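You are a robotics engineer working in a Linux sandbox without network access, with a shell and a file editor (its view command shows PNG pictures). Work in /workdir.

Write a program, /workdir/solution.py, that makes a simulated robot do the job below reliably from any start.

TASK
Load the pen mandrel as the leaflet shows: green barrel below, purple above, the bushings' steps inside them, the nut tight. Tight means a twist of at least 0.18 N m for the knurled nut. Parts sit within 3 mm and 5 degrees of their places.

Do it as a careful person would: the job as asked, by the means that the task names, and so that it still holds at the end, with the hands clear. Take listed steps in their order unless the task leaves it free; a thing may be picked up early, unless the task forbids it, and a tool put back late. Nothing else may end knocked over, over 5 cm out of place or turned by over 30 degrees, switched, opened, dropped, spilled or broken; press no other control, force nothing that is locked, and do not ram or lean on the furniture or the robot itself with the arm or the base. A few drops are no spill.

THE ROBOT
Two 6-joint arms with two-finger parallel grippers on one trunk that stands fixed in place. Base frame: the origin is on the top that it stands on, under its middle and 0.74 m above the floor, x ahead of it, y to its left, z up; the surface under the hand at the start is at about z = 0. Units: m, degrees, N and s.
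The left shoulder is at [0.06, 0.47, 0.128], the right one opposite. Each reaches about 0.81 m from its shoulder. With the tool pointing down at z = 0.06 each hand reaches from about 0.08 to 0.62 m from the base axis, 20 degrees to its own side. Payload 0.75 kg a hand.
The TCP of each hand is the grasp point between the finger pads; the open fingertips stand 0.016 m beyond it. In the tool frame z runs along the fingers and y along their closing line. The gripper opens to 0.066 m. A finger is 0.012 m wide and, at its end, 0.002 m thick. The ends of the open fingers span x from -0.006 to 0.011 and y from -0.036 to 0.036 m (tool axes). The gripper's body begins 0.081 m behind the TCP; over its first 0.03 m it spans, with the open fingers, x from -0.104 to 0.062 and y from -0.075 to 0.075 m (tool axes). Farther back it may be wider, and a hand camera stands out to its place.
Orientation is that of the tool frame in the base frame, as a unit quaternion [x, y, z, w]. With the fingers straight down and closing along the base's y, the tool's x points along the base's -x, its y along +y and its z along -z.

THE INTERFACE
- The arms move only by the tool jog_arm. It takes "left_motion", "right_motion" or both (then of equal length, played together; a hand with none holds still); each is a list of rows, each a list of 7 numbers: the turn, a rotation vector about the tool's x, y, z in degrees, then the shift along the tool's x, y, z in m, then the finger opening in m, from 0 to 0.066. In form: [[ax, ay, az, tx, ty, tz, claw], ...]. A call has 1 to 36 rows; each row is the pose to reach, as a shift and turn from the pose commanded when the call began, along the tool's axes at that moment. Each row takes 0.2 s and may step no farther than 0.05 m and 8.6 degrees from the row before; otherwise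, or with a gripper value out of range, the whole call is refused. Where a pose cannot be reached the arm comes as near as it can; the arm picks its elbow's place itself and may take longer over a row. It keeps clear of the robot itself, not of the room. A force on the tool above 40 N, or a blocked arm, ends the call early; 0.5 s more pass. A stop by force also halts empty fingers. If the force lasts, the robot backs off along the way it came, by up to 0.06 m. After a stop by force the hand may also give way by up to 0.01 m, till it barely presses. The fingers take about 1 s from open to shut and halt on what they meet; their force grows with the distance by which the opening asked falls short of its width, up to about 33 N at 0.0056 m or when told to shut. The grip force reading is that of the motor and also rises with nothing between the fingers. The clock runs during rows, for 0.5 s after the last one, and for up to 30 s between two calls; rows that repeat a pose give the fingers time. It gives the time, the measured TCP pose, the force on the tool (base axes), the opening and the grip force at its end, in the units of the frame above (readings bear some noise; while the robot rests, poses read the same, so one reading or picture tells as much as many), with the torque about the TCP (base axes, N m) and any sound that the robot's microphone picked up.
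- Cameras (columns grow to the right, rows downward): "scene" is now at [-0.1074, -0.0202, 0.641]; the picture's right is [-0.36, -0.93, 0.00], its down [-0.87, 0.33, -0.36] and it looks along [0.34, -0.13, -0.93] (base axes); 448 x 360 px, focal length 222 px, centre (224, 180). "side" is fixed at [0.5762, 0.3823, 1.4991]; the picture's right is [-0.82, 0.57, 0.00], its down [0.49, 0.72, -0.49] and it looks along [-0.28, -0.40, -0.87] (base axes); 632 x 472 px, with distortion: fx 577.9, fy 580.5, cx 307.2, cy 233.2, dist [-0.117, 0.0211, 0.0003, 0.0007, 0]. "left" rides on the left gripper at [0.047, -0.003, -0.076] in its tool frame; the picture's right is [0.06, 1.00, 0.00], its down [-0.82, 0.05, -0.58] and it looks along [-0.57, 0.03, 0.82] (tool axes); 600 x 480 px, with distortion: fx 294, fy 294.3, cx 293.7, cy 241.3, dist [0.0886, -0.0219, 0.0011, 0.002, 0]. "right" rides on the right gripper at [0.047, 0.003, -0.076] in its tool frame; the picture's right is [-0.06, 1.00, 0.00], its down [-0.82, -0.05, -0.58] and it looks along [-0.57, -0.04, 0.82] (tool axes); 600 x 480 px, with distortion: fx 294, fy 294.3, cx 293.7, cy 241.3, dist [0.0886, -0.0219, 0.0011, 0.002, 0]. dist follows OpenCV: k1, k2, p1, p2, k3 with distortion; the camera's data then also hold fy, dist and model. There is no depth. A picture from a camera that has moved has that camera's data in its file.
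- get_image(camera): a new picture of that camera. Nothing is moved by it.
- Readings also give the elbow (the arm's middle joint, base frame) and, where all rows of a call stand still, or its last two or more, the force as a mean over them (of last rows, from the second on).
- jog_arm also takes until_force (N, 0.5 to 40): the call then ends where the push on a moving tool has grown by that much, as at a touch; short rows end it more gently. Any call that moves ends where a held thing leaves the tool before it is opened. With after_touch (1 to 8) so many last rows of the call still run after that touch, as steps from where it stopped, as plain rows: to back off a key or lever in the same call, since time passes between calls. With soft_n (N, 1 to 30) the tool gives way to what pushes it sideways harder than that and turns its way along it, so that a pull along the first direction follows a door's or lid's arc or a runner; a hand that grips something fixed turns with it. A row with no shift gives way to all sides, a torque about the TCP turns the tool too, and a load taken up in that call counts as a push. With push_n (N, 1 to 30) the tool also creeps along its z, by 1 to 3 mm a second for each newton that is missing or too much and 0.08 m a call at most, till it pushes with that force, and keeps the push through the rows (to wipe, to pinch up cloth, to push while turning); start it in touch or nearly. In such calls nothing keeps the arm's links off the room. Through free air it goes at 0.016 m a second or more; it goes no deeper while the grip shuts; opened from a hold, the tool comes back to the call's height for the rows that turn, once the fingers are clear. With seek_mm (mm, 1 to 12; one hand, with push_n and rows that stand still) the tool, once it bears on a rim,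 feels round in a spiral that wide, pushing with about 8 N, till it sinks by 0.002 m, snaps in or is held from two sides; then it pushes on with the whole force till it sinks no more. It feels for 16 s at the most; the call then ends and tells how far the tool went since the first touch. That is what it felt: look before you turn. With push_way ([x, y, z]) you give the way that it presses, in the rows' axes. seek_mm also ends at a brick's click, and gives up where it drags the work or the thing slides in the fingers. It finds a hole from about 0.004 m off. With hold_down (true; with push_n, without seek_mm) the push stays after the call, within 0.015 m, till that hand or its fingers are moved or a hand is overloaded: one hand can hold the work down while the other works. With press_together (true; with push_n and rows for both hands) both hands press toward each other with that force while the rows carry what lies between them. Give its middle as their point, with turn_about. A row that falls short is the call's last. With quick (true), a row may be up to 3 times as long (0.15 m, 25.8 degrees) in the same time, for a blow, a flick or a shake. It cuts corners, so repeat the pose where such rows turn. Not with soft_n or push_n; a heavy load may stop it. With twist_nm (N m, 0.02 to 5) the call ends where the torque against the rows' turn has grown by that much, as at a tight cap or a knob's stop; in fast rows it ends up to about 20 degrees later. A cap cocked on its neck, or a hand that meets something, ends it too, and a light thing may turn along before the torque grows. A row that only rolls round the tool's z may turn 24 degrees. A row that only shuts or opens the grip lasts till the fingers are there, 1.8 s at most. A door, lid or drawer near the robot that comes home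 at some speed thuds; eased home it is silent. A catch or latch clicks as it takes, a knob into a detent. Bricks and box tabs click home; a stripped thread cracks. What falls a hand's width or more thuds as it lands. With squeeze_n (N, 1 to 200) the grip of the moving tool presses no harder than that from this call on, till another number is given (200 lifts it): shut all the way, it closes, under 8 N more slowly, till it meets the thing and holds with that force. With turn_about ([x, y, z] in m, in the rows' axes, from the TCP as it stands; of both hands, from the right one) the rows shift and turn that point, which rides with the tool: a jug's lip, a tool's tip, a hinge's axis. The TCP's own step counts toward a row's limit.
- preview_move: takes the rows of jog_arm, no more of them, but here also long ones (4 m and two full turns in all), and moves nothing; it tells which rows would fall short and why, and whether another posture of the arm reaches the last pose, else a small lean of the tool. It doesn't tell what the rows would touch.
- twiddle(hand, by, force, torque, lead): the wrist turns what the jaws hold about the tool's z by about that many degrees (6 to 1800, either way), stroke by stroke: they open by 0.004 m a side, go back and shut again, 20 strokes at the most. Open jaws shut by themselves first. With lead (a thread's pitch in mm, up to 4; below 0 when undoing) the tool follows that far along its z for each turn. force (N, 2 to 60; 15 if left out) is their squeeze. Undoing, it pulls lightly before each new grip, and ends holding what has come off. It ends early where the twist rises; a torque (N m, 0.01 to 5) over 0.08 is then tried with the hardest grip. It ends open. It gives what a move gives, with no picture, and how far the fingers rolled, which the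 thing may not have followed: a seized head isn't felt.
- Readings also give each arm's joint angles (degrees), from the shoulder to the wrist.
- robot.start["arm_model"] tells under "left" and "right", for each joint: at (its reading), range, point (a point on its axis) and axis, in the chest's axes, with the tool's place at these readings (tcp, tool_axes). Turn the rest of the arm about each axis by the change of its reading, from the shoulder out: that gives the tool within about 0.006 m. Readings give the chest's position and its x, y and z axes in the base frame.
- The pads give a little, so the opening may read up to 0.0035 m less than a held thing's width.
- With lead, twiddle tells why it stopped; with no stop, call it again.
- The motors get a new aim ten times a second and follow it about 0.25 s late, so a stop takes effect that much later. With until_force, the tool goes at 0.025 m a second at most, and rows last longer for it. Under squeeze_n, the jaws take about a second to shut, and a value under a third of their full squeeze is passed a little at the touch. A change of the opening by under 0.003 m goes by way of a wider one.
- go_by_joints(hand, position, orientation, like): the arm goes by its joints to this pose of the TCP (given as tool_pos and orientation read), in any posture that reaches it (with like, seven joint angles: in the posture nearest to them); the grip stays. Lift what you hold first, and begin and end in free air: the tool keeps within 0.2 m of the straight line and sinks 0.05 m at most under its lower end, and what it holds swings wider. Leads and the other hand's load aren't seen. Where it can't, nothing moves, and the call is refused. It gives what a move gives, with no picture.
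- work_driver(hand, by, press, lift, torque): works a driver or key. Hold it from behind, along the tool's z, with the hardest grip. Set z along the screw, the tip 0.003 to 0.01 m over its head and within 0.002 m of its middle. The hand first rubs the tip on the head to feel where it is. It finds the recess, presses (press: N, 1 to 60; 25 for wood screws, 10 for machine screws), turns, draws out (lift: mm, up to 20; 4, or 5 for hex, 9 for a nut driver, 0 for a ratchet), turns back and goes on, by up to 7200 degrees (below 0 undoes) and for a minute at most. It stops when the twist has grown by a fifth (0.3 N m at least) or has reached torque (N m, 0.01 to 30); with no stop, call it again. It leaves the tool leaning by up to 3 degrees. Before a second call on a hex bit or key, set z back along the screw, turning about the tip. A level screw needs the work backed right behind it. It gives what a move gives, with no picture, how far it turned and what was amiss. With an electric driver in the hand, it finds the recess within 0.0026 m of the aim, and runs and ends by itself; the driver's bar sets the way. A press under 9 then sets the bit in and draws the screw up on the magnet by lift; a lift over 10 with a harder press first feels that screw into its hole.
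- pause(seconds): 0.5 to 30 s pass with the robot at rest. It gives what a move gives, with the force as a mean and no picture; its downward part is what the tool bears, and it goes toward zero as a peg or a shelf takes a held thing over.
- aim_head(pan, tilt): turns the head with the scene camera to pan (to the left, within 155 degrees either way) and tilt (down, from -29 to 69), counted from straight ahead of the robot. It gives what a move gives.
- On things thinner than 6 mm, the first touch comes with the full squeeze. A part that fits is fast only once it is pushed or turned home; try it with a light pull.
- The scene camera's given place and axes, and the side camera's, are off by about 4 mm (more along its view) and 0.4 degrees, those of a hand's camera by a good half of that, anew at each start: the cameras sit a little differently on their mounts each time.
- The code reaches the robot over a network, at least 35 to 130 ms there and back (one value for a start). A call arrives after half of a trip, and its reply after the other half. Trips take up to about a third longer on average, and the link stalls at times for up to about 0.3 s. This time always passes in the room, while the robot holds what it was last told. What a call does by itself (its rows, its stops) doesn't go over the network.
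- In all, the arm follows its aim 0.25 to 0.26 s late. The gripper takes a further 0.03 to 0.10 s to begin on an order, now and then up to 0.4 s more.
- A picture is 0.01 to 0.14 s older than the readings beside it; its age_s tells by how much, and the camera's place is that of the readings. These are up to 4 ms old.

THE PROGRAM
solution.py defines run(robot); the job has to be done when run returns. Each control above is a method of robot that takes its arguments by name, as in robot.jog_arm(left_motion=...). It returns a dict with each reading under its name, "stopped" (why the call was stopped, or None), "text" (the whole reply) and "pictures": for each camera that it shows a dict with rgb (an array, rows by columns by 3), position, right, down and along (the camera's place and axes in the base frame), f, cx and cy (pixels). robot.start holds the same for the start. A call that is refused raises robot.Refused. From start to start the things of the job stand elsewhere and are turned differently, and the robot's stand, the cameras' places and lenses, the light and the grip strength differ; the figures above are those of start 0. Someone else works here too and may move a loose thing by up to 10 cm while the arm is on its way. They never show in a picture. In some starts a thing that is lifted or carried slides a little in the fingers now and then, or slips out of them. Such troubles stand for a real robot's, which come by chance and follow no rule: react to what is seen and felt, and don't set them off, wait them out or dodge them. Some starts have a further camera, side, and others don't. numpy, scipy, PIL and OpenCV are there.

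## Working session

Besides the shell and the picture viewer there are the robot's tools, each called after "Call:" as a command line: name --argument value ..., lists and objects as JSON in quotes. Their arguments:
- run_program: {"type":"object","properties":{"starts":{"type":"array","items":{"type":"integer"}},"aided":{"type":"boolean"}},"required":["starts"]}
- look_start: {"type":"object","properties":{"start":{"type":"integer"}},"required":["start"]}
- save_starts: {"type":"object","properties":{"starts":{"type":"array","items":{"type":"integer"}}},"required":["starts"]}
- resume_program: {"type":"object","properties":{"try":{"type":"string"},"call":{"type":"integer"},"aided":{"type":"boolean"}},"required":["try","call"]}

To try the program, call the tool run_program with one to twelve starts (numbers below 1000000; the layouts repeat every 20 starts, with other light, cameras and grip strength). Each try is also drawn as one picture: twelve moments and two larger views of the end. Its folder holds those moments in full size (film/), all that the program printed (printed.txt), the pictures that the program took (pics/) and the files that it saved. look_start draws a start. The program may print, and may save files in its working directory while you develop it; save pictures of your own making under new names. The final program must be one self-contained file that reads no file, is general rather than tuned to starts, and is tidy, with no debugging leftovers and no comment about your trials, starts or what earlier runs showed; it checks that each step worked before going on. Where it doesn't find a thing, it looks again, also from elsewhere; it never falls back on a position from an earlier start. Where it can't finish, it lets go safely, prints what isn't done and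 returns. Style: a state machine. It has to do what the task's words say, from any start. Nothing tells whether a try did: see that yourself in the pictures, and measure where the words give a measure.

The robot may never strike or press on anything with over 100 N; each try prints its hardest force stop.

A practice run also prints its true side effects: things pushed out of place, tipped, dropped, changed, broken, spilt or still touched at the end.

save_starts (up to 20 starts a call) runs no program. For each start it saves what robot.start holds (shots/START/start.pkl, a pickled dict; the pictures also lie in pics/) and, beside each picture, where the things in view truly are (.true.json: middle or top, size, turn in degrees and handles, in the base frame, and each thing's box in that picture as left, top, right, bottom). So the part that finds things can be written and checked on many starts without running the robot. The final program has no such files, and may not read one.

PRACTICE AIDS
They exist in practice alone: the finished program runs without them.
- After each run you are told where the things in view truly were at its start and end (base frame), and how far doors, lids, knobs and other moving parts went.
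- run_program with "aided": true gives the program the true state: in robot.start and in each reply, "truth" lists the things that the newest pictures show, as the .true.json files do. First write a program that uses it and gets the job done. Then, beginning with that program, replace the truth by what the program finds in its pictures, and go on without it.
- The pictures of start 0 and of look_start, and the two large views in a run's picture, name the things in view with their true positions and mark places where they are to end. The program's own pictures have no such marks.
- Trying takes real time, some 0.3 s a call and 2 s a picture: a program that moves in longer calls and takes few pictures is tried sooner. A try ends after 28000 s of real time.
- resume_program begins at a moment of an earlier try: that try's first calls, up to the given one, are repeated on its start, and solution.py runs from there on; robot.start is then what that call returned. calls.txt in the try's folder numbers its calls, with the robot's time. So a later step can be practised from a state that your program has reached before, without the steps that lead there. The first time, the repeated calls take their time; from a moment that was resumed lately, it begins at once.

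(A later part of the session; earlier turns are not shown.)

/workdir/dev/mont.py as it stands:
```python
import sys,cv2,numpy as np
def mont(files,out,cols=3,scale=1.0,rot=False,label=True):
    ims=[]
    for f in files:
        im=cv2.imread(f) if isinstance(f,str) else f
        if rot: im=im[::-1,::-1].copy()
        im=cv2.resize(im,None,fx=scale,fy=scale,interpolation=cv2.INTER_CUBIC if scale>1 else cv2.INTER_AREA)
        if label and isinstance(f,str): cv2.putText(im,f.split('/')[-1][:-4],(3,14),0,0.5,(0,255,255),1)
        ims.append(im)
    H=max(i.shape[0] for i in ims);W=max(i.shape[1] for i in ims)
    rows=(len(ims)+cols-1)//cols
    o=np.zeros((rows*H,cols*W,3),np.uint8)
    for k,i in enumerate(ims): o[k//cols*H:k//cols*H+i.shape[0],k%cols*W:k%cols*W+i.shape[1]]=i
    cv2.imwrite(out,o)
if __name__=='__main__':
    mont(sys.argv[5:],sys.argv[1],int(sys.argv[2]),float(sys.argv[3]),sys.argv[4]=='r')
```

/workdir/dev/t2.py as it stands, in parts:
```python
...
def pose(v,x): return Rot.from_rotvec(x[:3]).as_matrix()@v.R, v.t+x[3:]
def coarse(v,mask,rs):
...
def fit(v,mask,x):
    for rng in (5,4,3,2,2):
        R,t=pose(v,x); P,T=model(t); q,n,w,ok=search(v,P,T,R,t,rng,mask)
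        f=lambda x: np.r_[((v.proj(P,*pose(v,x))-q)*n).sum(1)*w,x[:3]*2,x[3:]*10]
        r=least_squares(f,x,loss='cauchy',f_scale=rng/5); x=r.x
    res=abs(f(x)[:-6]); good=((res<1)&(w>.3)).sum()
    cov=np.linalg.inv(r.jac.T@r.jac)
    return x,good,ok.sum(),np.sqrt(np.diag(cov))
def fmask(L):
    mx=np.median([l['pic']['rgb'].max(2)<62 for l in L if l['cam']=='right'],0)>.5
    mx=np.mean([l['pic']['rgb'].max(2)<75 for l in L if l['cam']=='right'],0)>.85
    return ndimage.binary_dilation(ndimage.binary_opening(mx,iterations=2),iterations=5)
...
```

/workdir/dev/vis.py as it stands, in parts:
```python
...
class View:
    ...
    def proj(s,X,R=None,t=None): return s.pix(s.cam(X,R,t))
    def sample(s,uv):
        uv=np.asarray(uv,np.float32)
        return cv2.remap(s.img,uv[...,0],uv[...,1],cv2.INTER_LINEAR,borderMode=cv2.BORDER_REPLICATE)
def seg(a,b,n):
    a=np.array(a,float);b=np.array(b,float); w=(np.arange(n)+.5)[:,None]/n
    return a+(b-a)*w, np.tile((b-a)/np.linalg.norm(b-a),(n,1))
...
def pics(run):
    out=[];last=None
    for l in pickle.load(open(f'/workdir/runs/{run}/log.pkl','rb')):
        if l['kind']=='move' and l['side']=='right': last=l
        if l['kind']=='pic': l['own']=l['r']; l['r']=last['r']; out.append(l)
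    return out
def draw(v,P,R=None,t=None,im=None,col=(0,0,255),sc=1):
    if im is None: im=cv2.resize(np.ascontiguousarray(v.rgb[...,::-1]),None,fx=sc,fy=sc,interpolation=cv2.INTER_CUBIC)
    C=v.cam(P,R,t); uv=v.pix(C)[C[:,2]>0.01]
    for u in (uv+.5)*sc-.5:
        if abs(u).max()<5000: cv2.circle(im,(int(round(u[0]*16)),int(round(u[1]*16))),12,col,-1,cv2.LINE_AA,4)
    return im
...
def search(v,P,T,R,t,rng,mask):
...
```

```bash
cd /workdir; head -49 runs/004_start0/printed.txt | cut -c1-400; cat > dev/t4.py <<'E'
import sys; sys.path.insert(0,'/workdir/dev')
from vis import *
import t2
L=pics('004_start0'); mask=t2.fmask(pics('003_start0')); rs=np.random.default_rng(0)
B=np.array([[.5,.866,0],[-.866,.5,0],[0,0,1]])
x=None
for l in L:
    if l['name'].startswith('claw'): continue
    v=View(l['pic'])
    if x is None: x=t2.coarse(v,mask,rs)
    x,g,n,sd=t2.fit(v,mask,x)
    R,t=t2.pose(v,x); p=np.array(l['r']['right_tool_pos'])
    # where the far collar appears vs predicted from readings
    X=np.array([[.2,-.23,.04]])
    print(l['name'],g,np.degrees(B@x[:3]).round(2),(B@(t+R@v.R.T@(p-v.t)-p)*1e3).round(1),(v.proj(X,R,t)-v.proj(X)).round(2), v.t)
E
python3 dev/t4.py; R=runs/004_start0; python3 dev/mont.py view/b.png 3 0.9 r $R/s0.png $R/claw50.png $R/claw30.png $R/claw20.png $R/claw15.png $R/claw0.png
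```

```text
{'stopped': None, 'text': 'every row is in reach', 'every row is in reach': '', 'pictures': {}}
right t 1.8 cmd [ 0.3  -0.47  0.3 ] err [ 1.6 -0.5 -5.9] rot [-0.   0.3 -0.1] f [ 1.4 -0.1 -3.8] q [  0.  -20.2   0.   97.9  -0.1 103.4   0. ] None
right t 4.2 cmd [ 0.2   -0.23   0.295] err [-5.  -1.7 -2.3] rot [-1.  -0.3 -0.5] f [-2.4 -3.7 -3.6] q [ 61.  -14.5   0.   93.1  -0.8 102.1   1.3] None
right t 5.3 cmd [ 0.2   -0.23   0.275] err [-2.7  1.9 -3.4] rot [-1.1 -0.4 -0.2] f [3.4 5.4 4.4] q [ 61.  -14.3   0.   97.   -0.8  98.1   1. ] None
pause [-2.7  1.7 -3.6] [1.6 5.3 3.9]
rad 1 [ 0.1  3.2 -3.6] [ 2.1 -1.3  0.8] [ 61.  -14.4  97.1  -0.8  98.1   1. ]
rad 2 [ 0.1  2.6 -3.6] [-0.9 -0.9 -0.8] [ 60.8 -14.4  97.1  -0.8  98.1   0.9]
rad 3 [ 0.4  2.1 -3.3] [-4.5  0.2 -3.5] [ 60.8 -14.4  97.1  -0.8  98.1   0.8]
rad 4 [ 1.4  1.7 -3. ] [-6.3  0.1 -2.7] [ 60.7 -14.2  96.8  -0.8  98.1   0.8]
rad 5 [ 1.9  1.5 -2.7] [-6.   0.7 -5.2] [ 60.7 -14.1  96.7  -0.9  98.    0.7]
rad 6 [ 3.1  1.7 -3.3] [-5.3  0.4 -3.2] [ 60.6 -13.8  96.6  -0.9  98.    0.7]
rad 7 [ 4.6  1.4 -3.1] [-5.4  0.4 -3.6] [ 60.6 -13.6  96.4  -0.9  98.    0.7]
rad 8 [ 5.6  1.1 -3.6] [-5.6  1.1 -3.2] [ 60.6 -13.4  96.3  -0.9  97.9   0.7]
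rad 7 [ 5.8  1.1 -3.5] [-3.5  0.3 -2.2] [ 60.6 -13.4  96.2  -0.9  97.9   0.7]
rad 6 [ 5.9  1.  -3.4] [-1.6  0.6 -0.3] [ 60.6 -13.4  96.2  -0.9  97.9   0.7]
rad 5 [ 5.9  1.  -3.4] [2.1 0.4 0.9] [ 60.6 -13.4  96.2  -0.9  97.9   0.7]
rad 4 [ 5.8  0.9 -3.5] [5.6 0.7 3.2] [ 60.6 -13.4  96.2  -0.9  97.9   0.7]
rad 3 [ 5.6  0.9 -3.7] [ 6.1 -0.   3.5] [ 60.6 -13.4  96.3  -0.9  97.9   0.7]
rad 2 [ 4.1  1.1 -4.3] [ 6.8 -1.2  5.1] [ 60.6 -13.6  96.6  -0.9  97.9   0.7]
rad 1 [ 3.2  0.9 -3.9] [8.2 0.2 3.1] [ 60.6 -13.9  96.7  -0.9  97.9   0.7]
rad 0 [ 1.9  0.7 -4.4] [6.2 1.5 4. ] [ 60.5 -14.   97.   -0.9  97.9   0.6]
rad -1 [ 1.1  0.7 -3.9] [7.4 1.  3.3] [ 60.5 -14.3  97.1  -0.9  97.9   0.6]
rad -2 [-0.3  0.5 -4.3] [ 6.8 -0.4  3.8] [ 60.5 -14.4  97.4  -0.9  97.9   0.6]
rad -3 [-0.6  0.4 -3.9] [6.7 0.2 3. ] [ 60.5 -14.6  97.4  -0.9  97.9   0.6]
rad -4 [-0.7  0.3 -3.9] [6.9 0.8 3.4] [ 60.5 -14.7  97.4  -0.9  97.9   0.6]
rad 0 [-0.8  0.4 -3.9] [-0.  -0.4 -0.9] [ 60.5 -14.7  97.5  -0.9  97.9   0.6]
tan 1 [-0.7  0.3 -3.9] [-0.9  0.1 -1.5] [ 60.5 -14.7  97.4  -0.9  97.9   0.6]
tan 2 [-0.7  0.9 -3.8] [-1.  -0.8 -1.5] [ 60.6 -14.7  97.4  -0.9  97.9   0.7]
tan 3 [-0.8  2.2 -3.5] [-1.9 -0.5 -2.2] [ 60.8 -14.7  97.4  -0.9  97.9   0.9]
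tan 4 [-0.8  3.6 -3.5] [-0.9 -0.3 -1.5] [ 61.1 -14.7  97.4  -0.9  97.9   1.2]
tan 5 [-0.7  4.1 -3.4] [-1.2 -1.1 -1.1] [ 61.2 -14.7  97.4  -0.9  97.9   1.3]
tan 6 [-0.7  4.9 -3.2] [-0.2 -0.5 -2. ] [ 61.4 -14.7  97.4  -0.9  97.9   1.5]
tan 7 [-0.9  6.8 -3.2] [0.3 1.  0.2] [ 61.8 -14.7  97.4  -0.9  97.9   1.9]
tan 8 [-1.   7.2 -3.2] [-2.3  0.3 -2.5] [ 61.8 -14.7  97.4  -0.9  97.9   2. ]
tan 7 [-0.9  7.2 -3.1] [-1.6 -0.1 -2.2] [ 61.9 -14.7  97.4  -0.9  97.9   2. ]
tan 6 [-0.9  7.2 -3. ] [-2.4  0.8 -2.7] [ 61.9 -14.7  97.3  -0.9  97.9   2. ]
tan 5 [-0.6  5.9 -3.1] [-1.2  0.  -2.1] [ 61.6 -14.7  97.3  -0.9  97.9   1.8]
tan 4 [-0.7  4.9 -3. ] [-0.8 -0.2 -2.2] [ 61.4 -14.7  97.3  -0.9  97.9   1.5]
tan 3 [-0.7  3.9 -3. ] [-0.9  0.9 -3. ] [ 61.2 -14.7  97.3  -0.9  97.9   1.3]
tan 2 [-0.7  3.8 -3. ] [-0.1 -0.5 -1.1] [ 61.2 -14.7  97.3  -0.9  97.9   1.3]
tan 1 [-0.7  1.9 -2.8] [0.9 0.2 1.2] [ 60.8 -14.7  97.3  -0.9  97.9   0.8]
tan 0 [-0.6  0.8 -3. ] [2.2 1.2 0.4] [ 60.6 -14.7  97.3  -0.9  97.9   0.7]
tan -1 [-0.5 -0.3 -2.9] [0.7 0.8 1. ] [ 60.4 -14.7  97.3  -0.9  97.9   0.5]
tan -2 [-0.6 -1.  -2.9] [-1.   0.1 -0.1] [ 60.2 -14.7  97.3  -0.9  97.9   0.3]
tan -3 [-0.8 -2.2 -3. ] [-1.   0.1 -0.6] [ 60.  -14.7  97.3  -0.9  97.9   0.1]
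tan -4 [-0.6 -3.2 -2.8] [-1.   0.8 -1.2] [ 59.7 -14.7  97.3  -0.9  97.9  -0.1]
tan 0 [-0.5 -1.8 -2.7] [-0.5  0.1  0.3] [ 60.  -14.7  97.3  -0.9  97.9   0.1]
z 1 [-0.4 -1.3 -2.7] [-2.1 -0.  -2.9] [ 60.1 -14.7  97.3  -0.9  97.9   0.3]
z 2 [-0.8 -0.9 -2.6] [-4.2 -0.6 -5.1] [ 60.2 -14.7  97.2  -0.9  98.    0.3]
s0 274 [-1.72  0.63  3.42] [8.1 3.5 5.7] [[ 4.08 -8.29]] [ 0.1704 -0.2659  0.3469]
rad0_4 264 [-1.76  0.69  3.42] [8.3 3.4 5.7] [[ 4.42 -8.07]] [ 0.1719 -0.2654  0.3471]
rad1_8 316 [-1.46 -0.38  3.8 ] [ 6.   1.5 -1.3] [[ 5.21 -9.74]] [ 0.1748 -0.2623  0.3465]
rad2_4 324 [-1.48 -0.39  3.8 ] [ 6.   1.6 -1.3] [[ 5.22 -9.82]] [ 0.1748 -0.2624  0.3465]
rad3_0 325 [-1.4  -0.33  3.8 ] [ 6.1  1.  -1.3] [[ 5.25 -9.44]] [ 0.1732 -0.2655  0.3458]
rad4_-4 322 [-1.47 -0.36  3.81] [ 6.   1.4 -1.4] [[ 4.88 -9.26]] [ 0.1719 -0.2682  0.3465]
rad5_0 322 [-1.52 -0.37  3.8 ] [ 6.   1.6 -1.4] [[ 4.89 -9.35]] [ 0.1718 -0.2683  0.3465]
tan6_4 333 [-1.48 -0.43  3.82] [ 6.1  1.5 -1.3] [[  4.78 -10.04]] [ 0.169  -0.2668  0.3466]
tan7_8 331 [-1.51 -0.44  3.82] [ 6.2  1.4 -1.8] [[  4.79 -10.45]] [ 0.166 -0.265  0.347]
tan8_4 333 [-1.55 -0.45  3.81] [ 5.9  2.  -1.4] [[ 4.5  -9.96]] [ 0.1682 -0.2661  0.3471]
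tan9_0 325 [-1.52 -0.38  3.8 ] [ 6.   1.5 -1.2] [[ 5.01 -9.42]] [ 0.1715 -0.2679  0.3471]
tan10_-4 327 [-1.49 -0.34  3.82] [ 6.2  1.7 -1.2] [[ 4.77 -9.12]] [ 0.1752 -0.2701  0.3472]
tan11_0 321 [-1.45 -0.33  3.8 ] [ 6.3  1.1 -1.1] [[ 5.18 -9.33]] [ 0.1738 -0.2692  0.3471]
z12_4 322 [-1.41 -0.32  3.8 ] [ 6.4  0.9 -1.2] [[ 5.29 -9.53]] [ 0.1727 -0.2689  0.3504]
z13_8 322 [-1.39 -0.34  3.78] [ 6.2  1.  -1.4] [[ 5.16 -9.24]] [ 0.1724 -0.2686  0.3545]
z14_4 321 [-1.43 -0.34  3.78] [ 6.1  1.2 -1.3] [[ 5.15 -9.23]] [ 0.1724 -0.2682  0.3529]
z15_0 324 [-1.43 -0.36  3.8 ] [ 6.1  1.2 -1.4] [[ 5.06 -9.34]] [ 0.1724 -0.2678  0.3482]
z16_-4 315 [-1.47 -0.37  3.81] [ 6.2  1.3 -1. ] [[ 5.13 -9.73]] [ 0.1726 -0.2674  0.3441]
z17_0 322 [-1.49 -0.38  3.84] [ 6.1  1.3 -1.3] [[ 5.12 -9.51]] [ 0.1723 -0.2679  0.3453]
```

View /workdir/view/b.png

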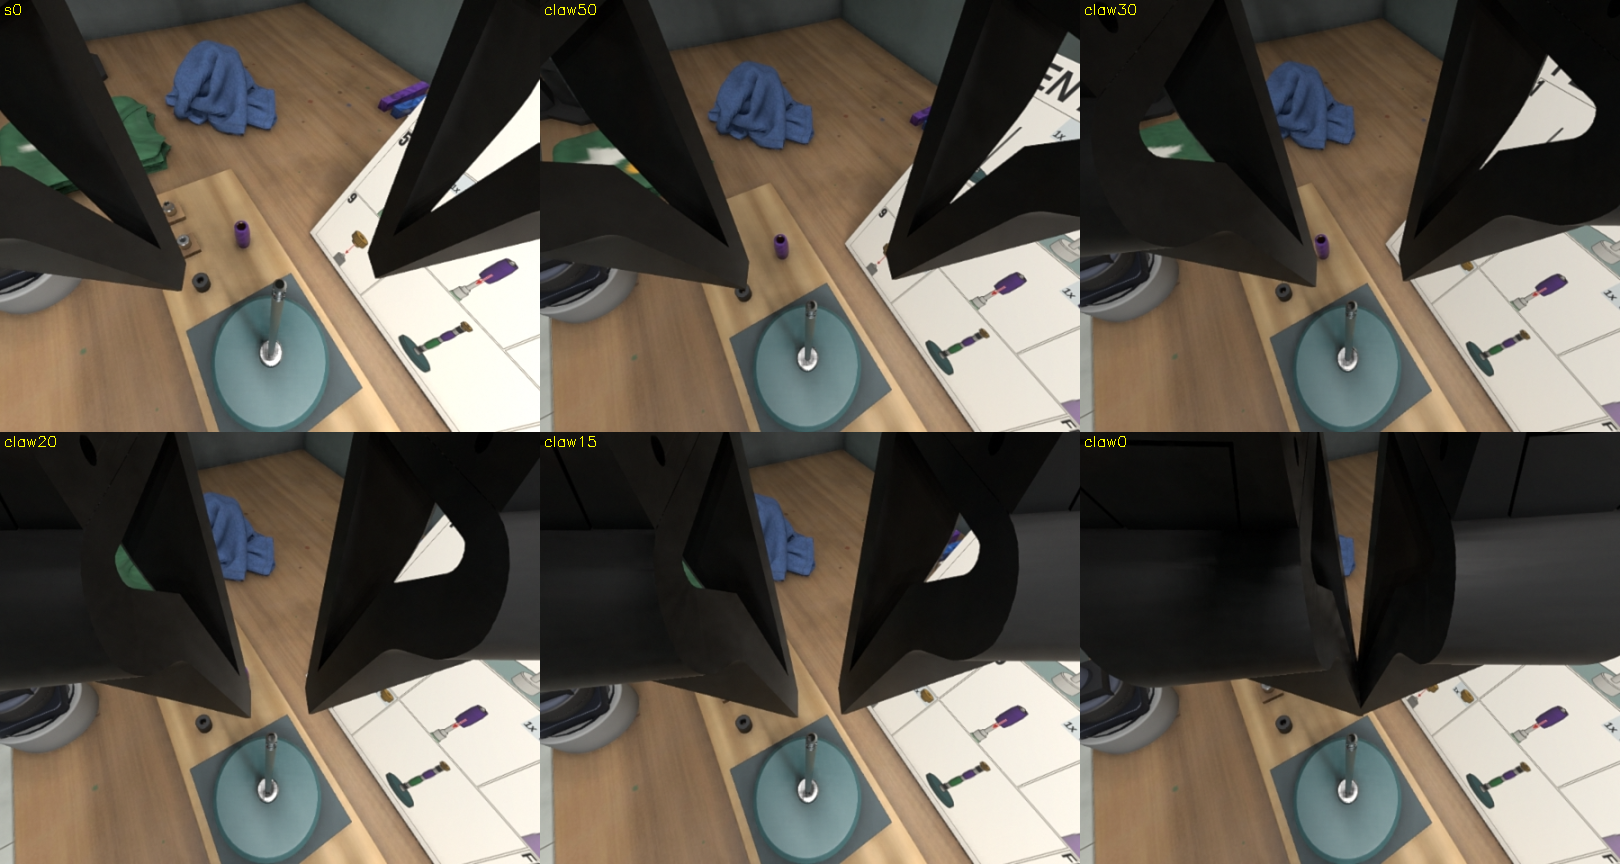

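```bash
cd /workdir
cat > dev/t5.py <<'E'
import sys; sys.path.insert(0,'/workdir/dev')
from vis import *
from mont import mont
ims=[]
for s in range(20):
    d=pickle.load(open(f'/workdir/shots/{s}/start.pkl','rb')); v=View(d['pictures']['right'])
    Rt=Rot.from_quat(d['right_orientation']).as_matrix(); p=np.array(d['right_tool_pos'])
    print(s,(Rt.T@(v.t-p)*1e3).round(1),(Rt.T@v.R[:,2]).round(3),(Rt.T@v.R[:,0]).round(3),v.f,v.c,v.k,v.rgb.shape,d['right_opening'],p, d['pictures']['scene']['f'],d['pictures']['scene']['position'])
    if s<8:
        P=np.vstack([seg((-.006,y,.016),(.006,y,.016),7)[0] for y in(-.033,.033)]+[[[0,y,0]] for y in(-.033,.033)])@Rt.T+p
        im=draw(v,P,sc=3); ims.append(np.hstack([im[420:700,450:720],im[420:700,1080:1350]]))
mont(ims,'/workdir/view/a.png',3,1,True)
E
python3 dev/t5.py
```

```text
0 [ 47.8   2.8 -74.5] [-0.574 -0.035  0.818] [-0.06   0.998  0.001] [294.  294.3] [293.7 241.3] [ 0.0886 -0.0219  0.0011  0.002   0.    ] (480, 600, 3) 0.0661 [ 0.3957 -0.4696  0.2036] 222.4 [-0.1074 -0.0202  0.641 ]
1 [ 47.5   2.4 -74.9] [-0.573 -0.032  0.819] [-0.059  0.998 -0.002] [294.  294.3] [293.7 241.3] [ 0.0886 -0.0219  0.0011  0.002   0.    ] (480, 600, 3) 0.066 [ 0.3951 -0.4696  0.2032] 169.5 [-0.0958 -0.0352  0.6572]
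2 [ 46.5   2.9 -74.7] [-0.574 -0.033  0.818] [-0.058  0.998 -0.   ] [294.  294.3] [293.7 241.3] [ 0.0886 -0.0219  0.0011  0.002   0.    ] (480, 600, 3) 0.0662 [ 0.3955 -0.4695  0.2033] 177.6 [-0.0928 -0.0332  0.6594]
3 [ 47.6   2.9 -74.4] [-0.574 -0.035  0.818] [-0.061  0.998 -0.001] [294.  294.3] [293.7 241.3] [ 0.0886 -0.0219  0.0011  0.002   0.    ] (480, 600, 3) 0.0659 [ 0.3951 -0.4694  0.2031] 173.1 [-0.0964 -0.0391  0.6588]
4 [ 47.7   2.5 -74.3] [-0.575 -0.036  0.817] [-0.061  0.998  0.001] [294.  294.3] [293.7 241.3] [ 0.0886 -0.0219  0.0011  0.002   0.    ] (480, 600, 3) 0.0663 [ 0.3954 -0.4697  0.2037] 180.9 [-0.1122 -0.03    0.6411]
5 [ 47.5   2.5 -74.5] [-0.573 -0.036  0.818] [-0.06   0.998  0.002] [294.  294.3] [293.7 241.3] [ 0.0886 -0.0219  0.0011  0.002   0.    ] (480, 600, 3) 0.066 [ 0.3952 -0.4695  0.2032] 223.4 [-0.1024 -0.0237  0.6458]
6 [ 46.7   3.4 -74.6] [-0.573 -0.034  0.819] [-0.059  0.998  0.   ] [294.  294.3] [293.7 241.3] [ 0.0886 -0.0219  0.0011  0.002   0.    ] (480, 600, 3) 0.066 [ 0.3956 -0.4706  0.2034] 183.5 [-0.1022 -0.0232  0.6458]
7 [ 47.4   3.3 -74.9] [-0.574 -0.035  0.818] [-0.06   0.998  0.001] [294.  294.3] [293.7 241.3] [ 0.0886 -0.0219  0.0011  0.002   0.    ] (480, 600, 3) 0.0659 [ 0.3956 -0.4697  0.2032] 222.2 [-0.0996 -0.0386  0.6553]
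8 [ 47.1   3.5 -74.6] [-0.574 -0.035  0.818] [-0.06   0.998  0.001] [294.  294.3] [293.7 241.3] [ 0.0886 -0.0219  0.0011  0.002   0.    ] (480, 600, 3) 0.066 [ 0.3957 -0.4696  0.2033] 185.6 [-0.1079 -0.0483  0.6545]
9 [ 46.5   2.9 -74.7] [-0.575 -0.034  0.817] [-0.06   0.998 -0.001] [294.  294.3] [293.7 241.3] [ 0.0886 -0.0219  0.0011  0.002   0.    ] (480, 600, 3) 0.0657 [ 0.3955 -0.4696  0.2032] 205.9 [-0.0906 -0.0264  0.6585]
10 [ 46.4   3.  -74.3] [-0.573 -0.035  0.818] [-0.06   0.998  0.001] [294.  294.3] [293.7 241.3] [ 0.0886 -0.0219  0.0011  0.002   0.    ] (480, 600, 3) 0.066 [ 0.3955 -0.4706  0.2036] 193.0 [-0.1198 -0.0396  0.641 ]
11 [ 47.2   2.2 -74.6] [-0.574 -0.034  0.818] [-0.062  0.998 -0.002] [294.  294.3] [293.7 241.3] [ 0.0886 -0.0219  0.0011  0.002   0.    ] (480, 600, 3) 0.066 [ 0.3955 -0.4698  0.2034] 224.4 [-0.114  -0.0328  0.6412]
12 [ 47.3   2.2 -74.5] [-0.573 -0.034  0.819] [-0.06   0.998 -0.001] [294.  294.3] [293.7 241.3] [ 0.0886 -0.0219  0.0011  0.002   0.    ] (480, 600, 3) 0.0661 [ 0.395  -0.4696  0.203 ] 213.4 [-0.1211 -0.0425  0.642 ]
13 [ 46.7   3.3 -74.7] [-0.575 -0.033  0.817] [-0.058  0.998  0.   ] [294.  294.3] [293.7 241.3] [ 0.0886 -0.0219  0.0011  0.002   0.    ] (480, 600, 3) 0.066 [ 0.3956 -0.4708  0.2037] 173.4 [-0.0989 -0.0296  0.6511]
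14 [ 46.5   2.6 -74.5] [-0.575 -0.033  0.817] [-0.058  0.998 -0.   ] [294.  294.3] [293.7 241.3] [ 0.0886 -0.0219  0.0011  0.002   0.    ] (480, 600, 3) 0.0662 [ 0.3952 -0.4693  0.2032] 183.8 [-0.0901 -0.0198  0.6564]
15 [ 47.5   3.3 -74.7] [-0.574 -0.033  0.818] [-0.058  0.998  0.   ] [294.  294.3] [293.7 241.3] [ 0.0886 -0.0219  0.0011  0.002   0.    ] (480, 600, 3) 0.0661 [ 0.3952 -0.4695  0.2029] 172.6 [-0.0878 -0.0278  0.6626]
16 [ 47.7   3.  -74.7] [-0.574 -0.035  0.818] [-0.06   0.998 -0.   ] [294.  294.3] [293.7 241.3] [ 0.0886 -0.0219  0.0011  0.002   0.    ] (480, 600, 3) 0.0661 [ 0.395  -0.4702  0.203 ] 174.7 [-0.1077 -0.021   0.641 ]
17 [ 46.9   3.4 -74.6] [-0.573 -0.035  0.819] [-0.06   0.998  0.   ] [294.  294.3] [293.7 241.3] [ 0.0886 -0.0219  0.0011  0.002   0.    ] (480, 600, 3) 0.0663 [ 0.3954 -0.4708  0.2032] 193.5 [-0.1166 -0.043   0.6447]
18 [ 46.4   2.4 -74.3] [-0.575 -0.034  0.818] [-0.06   0.998 -0.001] [294.  294.3] [293.7 241.3] [ 0.0886 -0.0219  0.0011  0.002   0.    ] (480, 600, 3) 0.0659 [ 0.395  -0.4699  0.2032] 209.2 [-0.1214 -0.0419  0.6415]
19 [ 47.8   2.6 -74.1] [-0.575 -0.035  0.818] [-0.06   0.998  0.001] [294.  294.3] [293.7 241.3] [ 0.0886 -0.0219  0.0011  0.002   0.    ] (480, 600, 3) 0.0657 [ 0.3955 -0.4698  0.2038] 195.5 [-0.1203 -0.0405  0.6413]
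```

View /workdir/view/a.png

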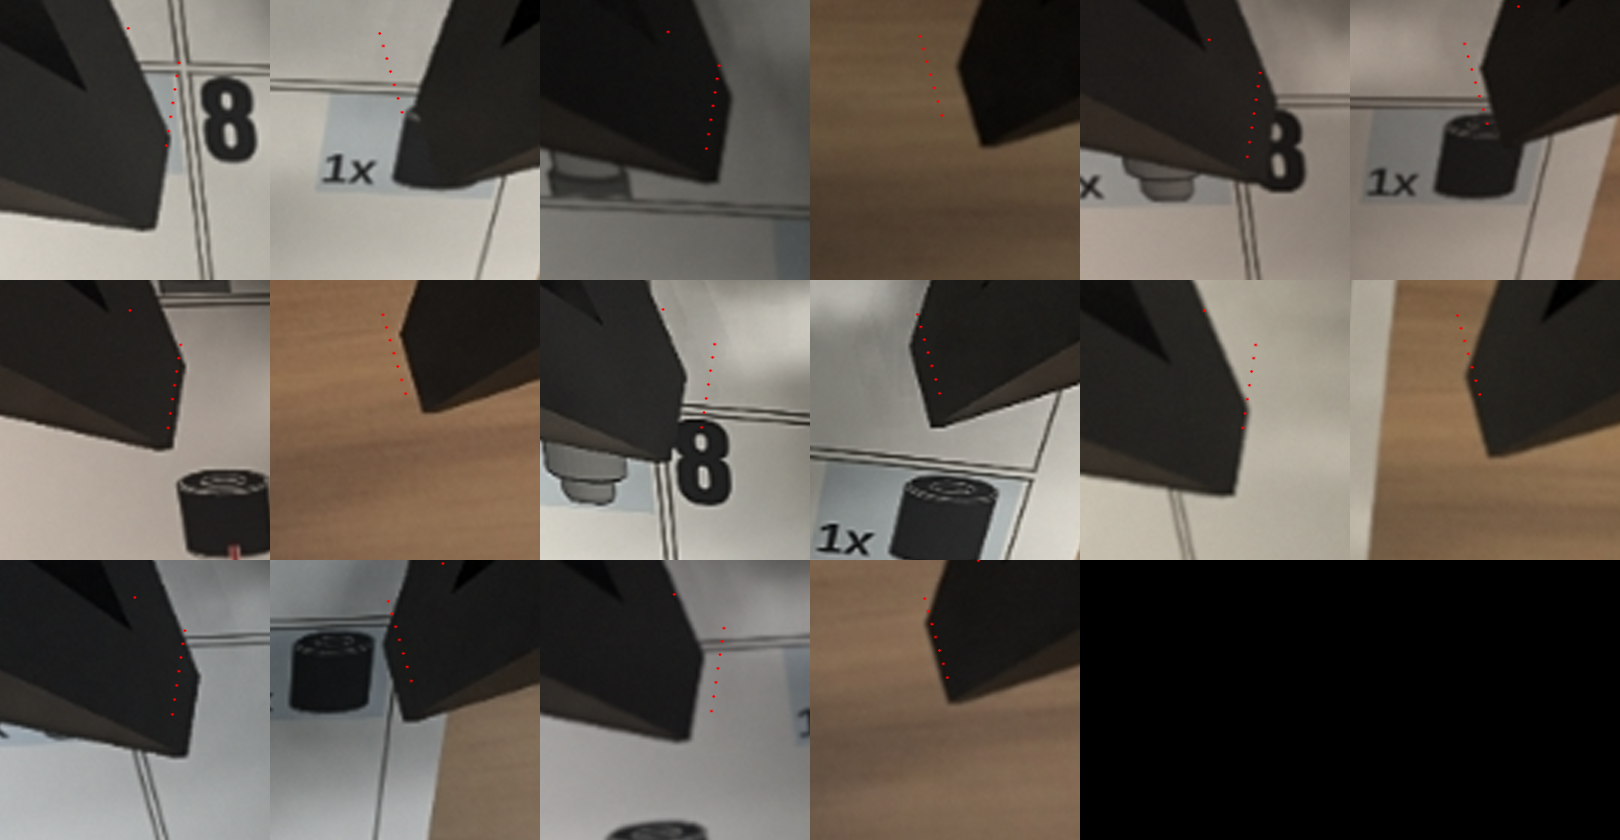

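```bash
cd /workdir; cat > dev/t6.py <<'E'
import sys; sys.path.insert(0,'/workdir/dev')
from vis import *
from mont import mont
# hand frame defined from camera data
CR=np.array([[-0.0597,0.9982,0.0],[-0.8165,-0.0488,-0.5752],[-0.574,-0.0343,0.818]]).T
u,_,w=np.linalg.svd(CR); CR=u@w; CT=np.array([.0471,.0029,-.0746])
data=[]
for s in range(20):
    d=pickle.load(open(f'/workdir/shots/{s}/start.pkl','rb')); data.append((s,View(d['pictures']['right']),0.066))
rel=[]
for l in pics('004_start0'):
    v=View(l['pic']); Rt=Rot.from_quat(l['r']['right_orientation']).as_matrix(); p=np.array(l['r']['right_tool_pos'])
    rel.append(np.r_[Rt.T@(v.t-p)*1e3,np.degrees(Rot.from_matrix(Rt.T@v.R@CR.T).as_rotvec())])
    if l['name'] in('s0','claw50','claw30','claw20','claw15'): data.append((0,v,{'s0':.066,'claw50':.05,'claw30':.03,'claw20':.02,'claw15':.015}[l['name']]))
print(np.mean(rel,0),np.std(rel,0))
def finger(m,w):
    P=[];T=[]
    for sg in(-1,1):
        f=lambda a: np.array([a[0],sg*(w/2+a[1]),a[2]])
        A=f(m[0:3]);B=f(m[3:6]); A2=f(m[0:3]+[m[6],m[7],-.04]); B2=f(m[3:6]+[m[8],m[9],-.02])
        for a,b,n in((A+.15*(B-A),A+.85*(B-A),6),(A+.05*(A2-A),A2,14),(B+.06*(B2-B),B2,10)):
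            p,t=seg(a,b,n);P.append(p);T.append(t)
    return np.vstack(P),np.vstack(T)
def dsearch(v,P,T,R,t,rng):
    return search(v,P,T,R,t,rng,None)
def corners(v):
    g=cv2.GaussianBlur(v.rgb.max(2),(0,0),.7); m=(g<70).astype(np.uint8); m=cv2.morphologyEx(m,cv2.MORPH_OPEN,np.ones((3,3),np.uint8))
    return m
m=np.array([-.0035,0,.016,.0085,0,.016,-.012,0.001,.005,.012])
X=np.zeros((20,3))
# coarse: grid over in-image shift
def score(v,w,x):
    P,T=finger(m,w); uv=v.proj(P,CR,CT+x); d=v.proj(P+T*1e-4,CR,CT+x)-uv; d/=np.linalg.norm(d,axis=1,keepdims=True); n=np.c_[-d[:,1],d[:,0]]
    s=v.sample(np.stack([uv+2*n,uv-2*n])).mean(2); return np.minimum(abs(s[0]-s[1]),50).mean()
v=data[20][1]; mk=corners(v)
for nm,vv,w in data[20:]:
    c=corners(vv); out=[]
    for row in (140,150,160,170,180,190,200,220,260,300,380):
        r=c[row]; e=np.flatnonzero(np.diff(r.astype(int))); out.append((row,[int(k) for k in e if 60<k<560][:6]))
    print(w,out)
pickle.dump(data,open('/workdir/dev/fdata.pkl','wb'))
E
python3 dev/t6.py
```

```text
[ 47.2233   3.3651 -74.6499  -0.0462   0.0453   0.0008] [0.111  0.1452 0.1706 0.0506 0.0319 0.0319]
0.066 [(140, [329, 340]), (150, [308, 322]), (160, [285, 296, 366, 381, 397, 427]), (170, [371, 382, 395, 501, 557]), (180, [155, 184, 394]), (190, [132, 187, 394]), (200, [109, 189, 398]), (220, [182, 407]), (260, [94, 108, 168, 425, 502, 518]), (300, [73, 152, 414, 419, 432, 544]), (380, [123, 374, 377, 480])]
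0.05 [(140, [294, 299, 301, 304, 308, 325]), (150, [365, 380]), (160, [367, 385, 536]), (170, [204, 207, 369, 444, 524]), (180, [167, 210, 368, 510, 521]), (190, [131, 212, 368]), (200, [94, 215, 333, 336, 371]), (220, [208, 379]), (260, [133, 139, 195, 393]), (300, [82, 106, 184, 406, 501]), (380, [159, 439])]
0.03 [(140, [294, 324]), (150, [364, 379]), (160, [366, 380, 536]), (170, [230, 240, 337, 384, 523]), (180, [199, 242, 337, 434, 489, 494]), (190, [166, 243, 336, 482, 492, 495]), (200, [134, 244, 338]), (220, [69, 239, 344]), (260, [231, 356]), (300, [145, 150, 222, 367]), (380, [97, 203, 390])]
0.02 [(140, [295, 298, 301, 304, 313, 325]), (150, [364, 378]), (160, [366, 379, 537]), (170, [245, 256, 328, 358, 524]), (180, [216, 257, 329, 398, 520]), (190, [187, 259, 328, 441, 523, 558]), (200, [157, 259, 326, 484, 523]), (220, [96, 255, 328]), (260, [248, 338]), (300, [240, 347]), (380, [98, 122, 226, 366])]
0.015 [(140, [294, 304, 312, 324]), (150, [364, 378]), (160, [366, 379, 537]), (170, [252, 264, 319, 345, 523]), (180, [223, 265, 322, 383, 520]), (190, [196, 266, 320, 422, 523, 558]), (200, [167, 266, 319, 463, 516]), (220, [108, 263, 321]), (260, [257, 328]), (300, [250, 337]), (380, [237, 354])]
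```

```bash
cd /workdir; cat > dev/t6b.py <<'E'
import sys; sys.path.insert(0,'/workdir/dev')
from vis import *
from mont import mont
CR=np.array([[-0.0597,0.9982,0.0],[-0.8165,-0.0488,-0.5752],[-0.574,-0.0343,0.818]]).T
u,_,w=np.linalg.svd(CR); CR=u@w; CT=np.array([.0471,.0029,-.0746]); print(Rot.from_matrix(CR).as_quat())
data=pickle.load(open('/workdir/dev/fdata.pkl','rb'))
def finger(m,w):
    P=[];T=[]
    for sg in(-1,1):
        f=lambda a: np.array([a[0],sg*(w/2+a[1]),a[2]])
        A=f(m[0:3]);B=f(m[3:6]); A2=f(m[0:3]+[m[6],m[7],-.04]); B2=f(m[3:6]+[m[8],m[9],-.02])
        for a,b,n in((A+.15*(B-A),A+.85*(B-A),6),(A+.05*(A2-A),A2,14),(B+.06*(B2-B),B2,10)):
            p,t=seg(a,b,n);P.append(p);T.append(t)
    return np.vstack(P),np.vstack(T)
m=np.array([-.0035,0,.016,.0085,0,.016,-.012,0.001,.005,.012]); X=np.zeros((20,3))
# hand-picked start-0 points: (w, line index, u, v)
pts=[(.066,1,182,220),(.066,1,152,300),(.066,1,123,380),(.066,4,407,220),(.066,4,425,260),(.066,4,480,380),(.066,2,155,180),(.066,2,109,200),(.066,0,187,190),(.066,0,184,180),(.066,3,395,175),(.066,5,501,170),
(.02,1,255,220),(.02,1,226,380),(.02,4,328,220),(.02,4,366,380),(.02,2,216,180),(.02,2,157,200),(.02,5,398,180),(.02,5,484,200),(.02,0,259,190),(.02,3,328,175),(.03,1,222,300),(.03,4,367,300),(.03,2,166,190),(.03,5,434,180)]
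v=data[20][1]; ends=[(0,5),(6,19),(20,29),(30,35),(36,49),(50,59)]
def f(z):
    r=[]
    for w,k,a,b in pts:
        P,T=finger(z[:10],w); uv=v.proj(P[list(ends[k])],CR,CT+z[10:]); d=uv[1]-uv[0]; d/=np.linalg.norm(d); e=np.array([a+.5,b])-uv[0]; r.append(e[0]*d[1]-e[1]*d[0])
    return np.r_[r,(z[:10]-m)*np.array([300,3e3,1e4,300,3e3,1e4,10,10,10,10]),z[10:]*100]
z=least_squares(f,np.r_[m,0,0,0]).x; print(z*1e3,f(z).round(1)); m=z[:10]
def score(v,w,x):
    P,T=finger(m,w); uv=v.proj(P,CR,CT+x); d=v.proj(P+T*1e-4,CR,CT+x)-uv; d/=np.linalg.norm(d,axis=1,keepdims=True); n=np.c_[-d[:,1],d[:,0]]
    s=v.sample(np.stack([uv+2*n,uv-2*n])).mean(2); return np.minimum(abs(s[0]-s[1]),50).mean()
g=np.arange(-8,8.1,1)*1e-3
for s,v,w in data[:20]:
    X[s]=max((CR@[a,b,c] for a in g for b in g for c in g[::2]),key=lambda x:score(v,w,x))
for rng in(4,3,2,2):
    O=[search(v,*finger(m,w),CR,CT+X[s],rng,None) for s,v,w in data]
    def f(z):
        m=z[:10];X=z[10:].reshape(20,3)
        return np.concatenate([((v.proj(finger(m,w)[0],CR,CT+X[s])-q)*n).sum(1)*ww for (s,v,w),(q,n,ww,ok) in zip(data,O)]+[X.mean(0)*1e3,[(m[2]-.016)*1e4,(m[5]-.016)*1e4]])
    r=least_squares(f,np.r_[m,X.ravel()],loss='cauchy',f_scale=.4); m=r.x[:10]; X=r.x[10:].reshape(20,3)
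print(m*1e3); print((X*1e3).round(1).tolist(),X.mean(0)*1e3,X.std(0)*1e3,np.median(abs(r.fun)))
print([round(float(np.median(abs(a))),2) for a in r.fun[:60*len(data)].reshape(-1,60)])
ims=[draw(v,finger(m,w)[0],CR,CT+X[s])[120:400] for s,v,w in data[:4]+data[21:]]
mont(ims,'/workdir/view/a.png',3,1,True)
E
python3 dev/t6b.py
```

```text
[-0.2068 -0.2196  0.694   0.6537]
[ -1.9622   0.304   15.9982   7.6117   0.8859  16.0016 -13.7239   3.6064  -1.4537  29.058   -5.8462   0.4225   1.8018] [-1.2 -0.9  0.2 -0.9 -0.9  0.   0.8  7.2  0.6  0.   1.6  5.5 -0.6 -0.2 -0.6  0.3 -0.7 -0.2 -0.3 -1.9 -0.1 -4.6  0.2 -0.5 -2.   1.8  0.5  0.9 -0.  -0.3  2.7  0.  -0.   0.  -0.1  0.2 -0.6  0.   0.2]
[ -0.711   -0.1287  15.9947   9.5636  -0.105   16.0074 -14.8639   4.1894   2.519   14.1925]
[[-5.1, 0.7, 2.3], [-0.4, 2.3, 2.2], [1.2, 1.7, -1.5], [1.6, 1.0, 1.2], [0.2, -2.7, 1.2], [-2.4, -0.9, -1.4], [1.5, 0.9, -6.2], [0.3, -1.0, 1.7], [-0.8, 0.8, -0.2], [1.9, 0.1, -2.9], [-1.8, 0.9, 1.6], [1.9, -1.5, -3.0], [0.1, -0.8, -1.3], [2.8, -0.5, -0.9], [0.8, -0.1, -0.4], [-2.0, -1.7, -1.4], [-0.5, 1.5, -1.6], [-2.9, 0.6, 2.3], [2.5, -1.3, -0.1], [1.2, 0.4, 1.8]] [-0.      0.0231 -0.3279] [1.9838 1.257  2.1369] 0.1445901216333514
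[0.2, 0.18, 0.13, 0.1, 0.22, 0.12, 0.12, 0.12, 0.27, 0.14, 0.13, 0.11, 0.1, 0.14, 0.13, 0.15, 0.21, 0.13, 0.17, 0.13, 0.22, 0.21, 0.21, 0.17, 0.13]
```

```bash
cd /workdir
cat > dev/hand.py <<'E'
import numpy as np, cv2, pickle
from scipy.spatial.transform import Rotation as Rot
np.set_printoptions(precision=4, suppress=True, linewidth=200)
def rv(w): return Rot.from_rotvec(w).as_matrix()
def tool_R(yaw, tilt=0, roll=0):
    return Rot.from_euler('ZYZ',[yaw,180-tilt,roll],degrees=True).as_matrix()
class Hand:
    def __init__(s,robot,side,log,off=np.zeros(6)):
        s.robot=robot; s.side=side; s.log=log; s.off=np.radians(off); s.claw=.066
        m=robot.start['arm_model'][side] if 'arm_model' in robot.start else pickle.load(open('/workdir/shots/0/start.pkl','rb'))['arm_model'][side]
        k=[0,1,3,4,5,6]; s.k=k; s.at=np.radians(m['at'])[k]; s.ax=np.array(m['axis'])[k]; s.pt=np.array(m['point'])[k]+robot.start['chest position']
        s.read(robot.start); s.cp=s.p.copy(); s.cR=s.R.copy()
    def read(s,r):
        s.last=r; n=s.side+'_'
        p=np.array(r[n+'tool_pos']); R=Rot.from_quat(r[n+'orientation']).as_matrix()
        s.f=np.array(r[n+'ft_force']); s.q=np.radians(r[n+'joint angles'])[s.k]; s.w=r[n+'opening']; s.g=r[n+'grasp_force']
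        A=np.eye(3); t=np.zeros(3); e=np.zeros(6)
        for i in range(6):
            a=A@s.ax[i]; o=A@s.pt[i]+t; e+=s.off[i]*np.r_[a,np.cross(a,p-o)]
            Ri=rv(s.ax[i]*(s.q[i]-s.at[i])); t=t+A@(s.pt[i]-Ri@s.pt[i]); A=A@Ri
        s.p=p+e[3:]; s.R=rv(e[:3])@R; s.Rread=R
    def move(s,p,R=None,claw=None,step=0.03,astep=7,hold=0,say='',**kw):
        R=s.cR if R is None else R
        if claw is not None: s.claw=claw
        p=np.array(p,float)
        while True:
            Rc=s.Rread@s.R.T@s.cR
            d=Rc.T@(p-s.cp); w=Rot.from_matrix(s.cR.T@R).as_rotvec(degrees=True)
            n=int(max(1,np.ceil(np.linalg.norm(d)/step),np.ceil(np.linalg.norm(w)/astep)))
            m=min(n,36-hold)
            rows=[[*(w*k/n),*(d*k/n),s.claw] for k in range(1,m+1)]
            rows+=[rows[-1]]*hold
            r=s.robot.jog_arm(**{s.side+'_motion':[[float(x) for x in q] for q in rows]},**kw)
            s.cp=s.cp+Rc@(d*m/n); s.cR=s.cR@Rot.from_rotvec(w*m/n,degrees=True).as_matrix()
            s.read(r)
            s.log.append(dict(kind='move',side=s.side,p=s.p,R=s.R,r={k:v for k,v in r.items() if k!='pictures'}))
            short='out of reach' in r['text']
            if short or r['stopped']: s.cp=s.p.copy(); s.cR=s.R.copy(); break
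            if m==n: break
        if say: s.say(say,p,R)
        return r
    def say(s,tag,p=None,R=None):
        r=s.last; p=s.cp if p is None else p; R=s.cR if R is None else R
        x=[a for a in r['text'].split('\n') if not a.startswith(('time','left_','right_','chest','head','right joints','left joints'))]
        print(tag,'t',r['time'],'p',s.p,'err',((s.p-p)*1000).round(1),'rot',Rot.from_matrix(s.R@R.T).as_rotvec(degrees=True).round(1),'f',s.f,'w',s.w,s.g,x or '')
    def settle(s,p,R=None,tol=(.0005,.0005,.001),n=10,say=''):
        p=np.array(p,float); R=s.cR if R is None else R
        for i in range(n):
            if (abs(s.p-p)<tol).all() and Rot.from_matrix(s.R@R.T).magnitude()<.012: break
            s.cp=s.p.copy(); s.cR=s.R.copy(); s.move(p,R)
        s.cp=p.copy(); s.cR=R.copy()
        if say: s.say(f'{say}({i})')
def snap(robot,cam,name,log):
    r=robot.get_image(camera=cam)
    p=r['pictures'][cam]
    cv2.imwrite(name+'.png',p['rgb'][...,::-1])
    log.append(dict(kind='pic',name=name,cam=cam,pic=p,r={k:v for k,v in r.items() if k!='pictures'}))
    return r
def tell(r,*names):
    for t in r.get('truth',[]):
        if any(n in t['name'] for n in names): print('    truth',t['name'],t['centre'],'tilt',t.get('tilt'),t.get('foot_top_z'),'yaw',t.get('yaw'))
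E
cat > dev/e4.py <<'E'
def run(robot):
    log=[]
    A=Hand(robot,'right',log,[.2,.08,-.14,-1.11,-.13,-3.8]); L=Hand(robot,'left',log)
    def look(n,*names):
        tell(snap(robot,'left',n+'_l',log),*names,'stand'); snap(robot,'right',n+'_r',log)
    L.move([0.3,0.3,0.25],tool_R(-60,30)); L.move([0.24,-0.04,0.20],tool_R(-95,55),say='left')
    A.move([0.3,-0.47,0.3])
    X=np.array([.003,0,0])
    part=np.array([.165,-.34,0]); R=tool_R(51)
    A.move(part+[0,0,.2],R); g=part-R@X
    A.move(g+[0,0,.07],R,claw=.04); A.settle(g+[0,0,.07],R,say='above')
    A.move(g+[0,0,.035],R,step=.01); A.settle(g+[0,0,.035],R,say='down'); snap(robot,'right','pre',log)
    A.move(A.cp,claw=0,hold=6,say='grip',squeeze_n=12); snap(robot,'right','grip',log)
    hp=A.R.T@(part+[0,0,.014]-A.p); print('held',hp)
    A.move(g+[0,0,.29],say='lift')
    R=tool_R(60); rod=np.array([.2,-.23,.237]); g=rod-R@hp
    A.move(g+[0,0,.025],R); A.settle(g+[0,0,.025],R,say='hover'); look('hover','spacer')
    for z in(.012,.004):
        A.move(g+[0,0,z],step=.005); A.settle(g+[0,0,z],R,say='hover')
    look('near','spacer')
    for z in(0,-.004,-.008,-.015,-.025):
        A.move(g+[0,0,z],step=.003,say='in')
    look('in','spacer')
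    A.move(g+[0,0,-.05],step=.005,say='in')
    A.move(g+[0,0,-.09],step=.005,say='in'); look('deep','spacer')
    A.move(A.cp,claw=.04,hold=6,say='open'); look('open','spacer')
    A.move(g+[0,0,.03],say='up')
    pickle.dump(log,open('log.pkl','wb'))
E
cat dev/hand.py dev/e4.py > solution.py; python3 -c "
import sys; sys.path.insert(0,'dev')
import hand,kin,numpy as np
print(np.abs(hand.tool_R(40,20,10)-kin.tool_R(40,20,10)).max())
print(kin.ik(np.array([.24,-.04,.2]),kin.tool_R(-95,55),[70,0,0,100,0,30,0],'left'))"
```

```text
2.220446049250313e-16
(array([ 60.755 ,  10.6612,   0.    ,  98.2983,  54.9484,  34.2416, -71.0781]), np.float64(2.419294055685103e-13))
```

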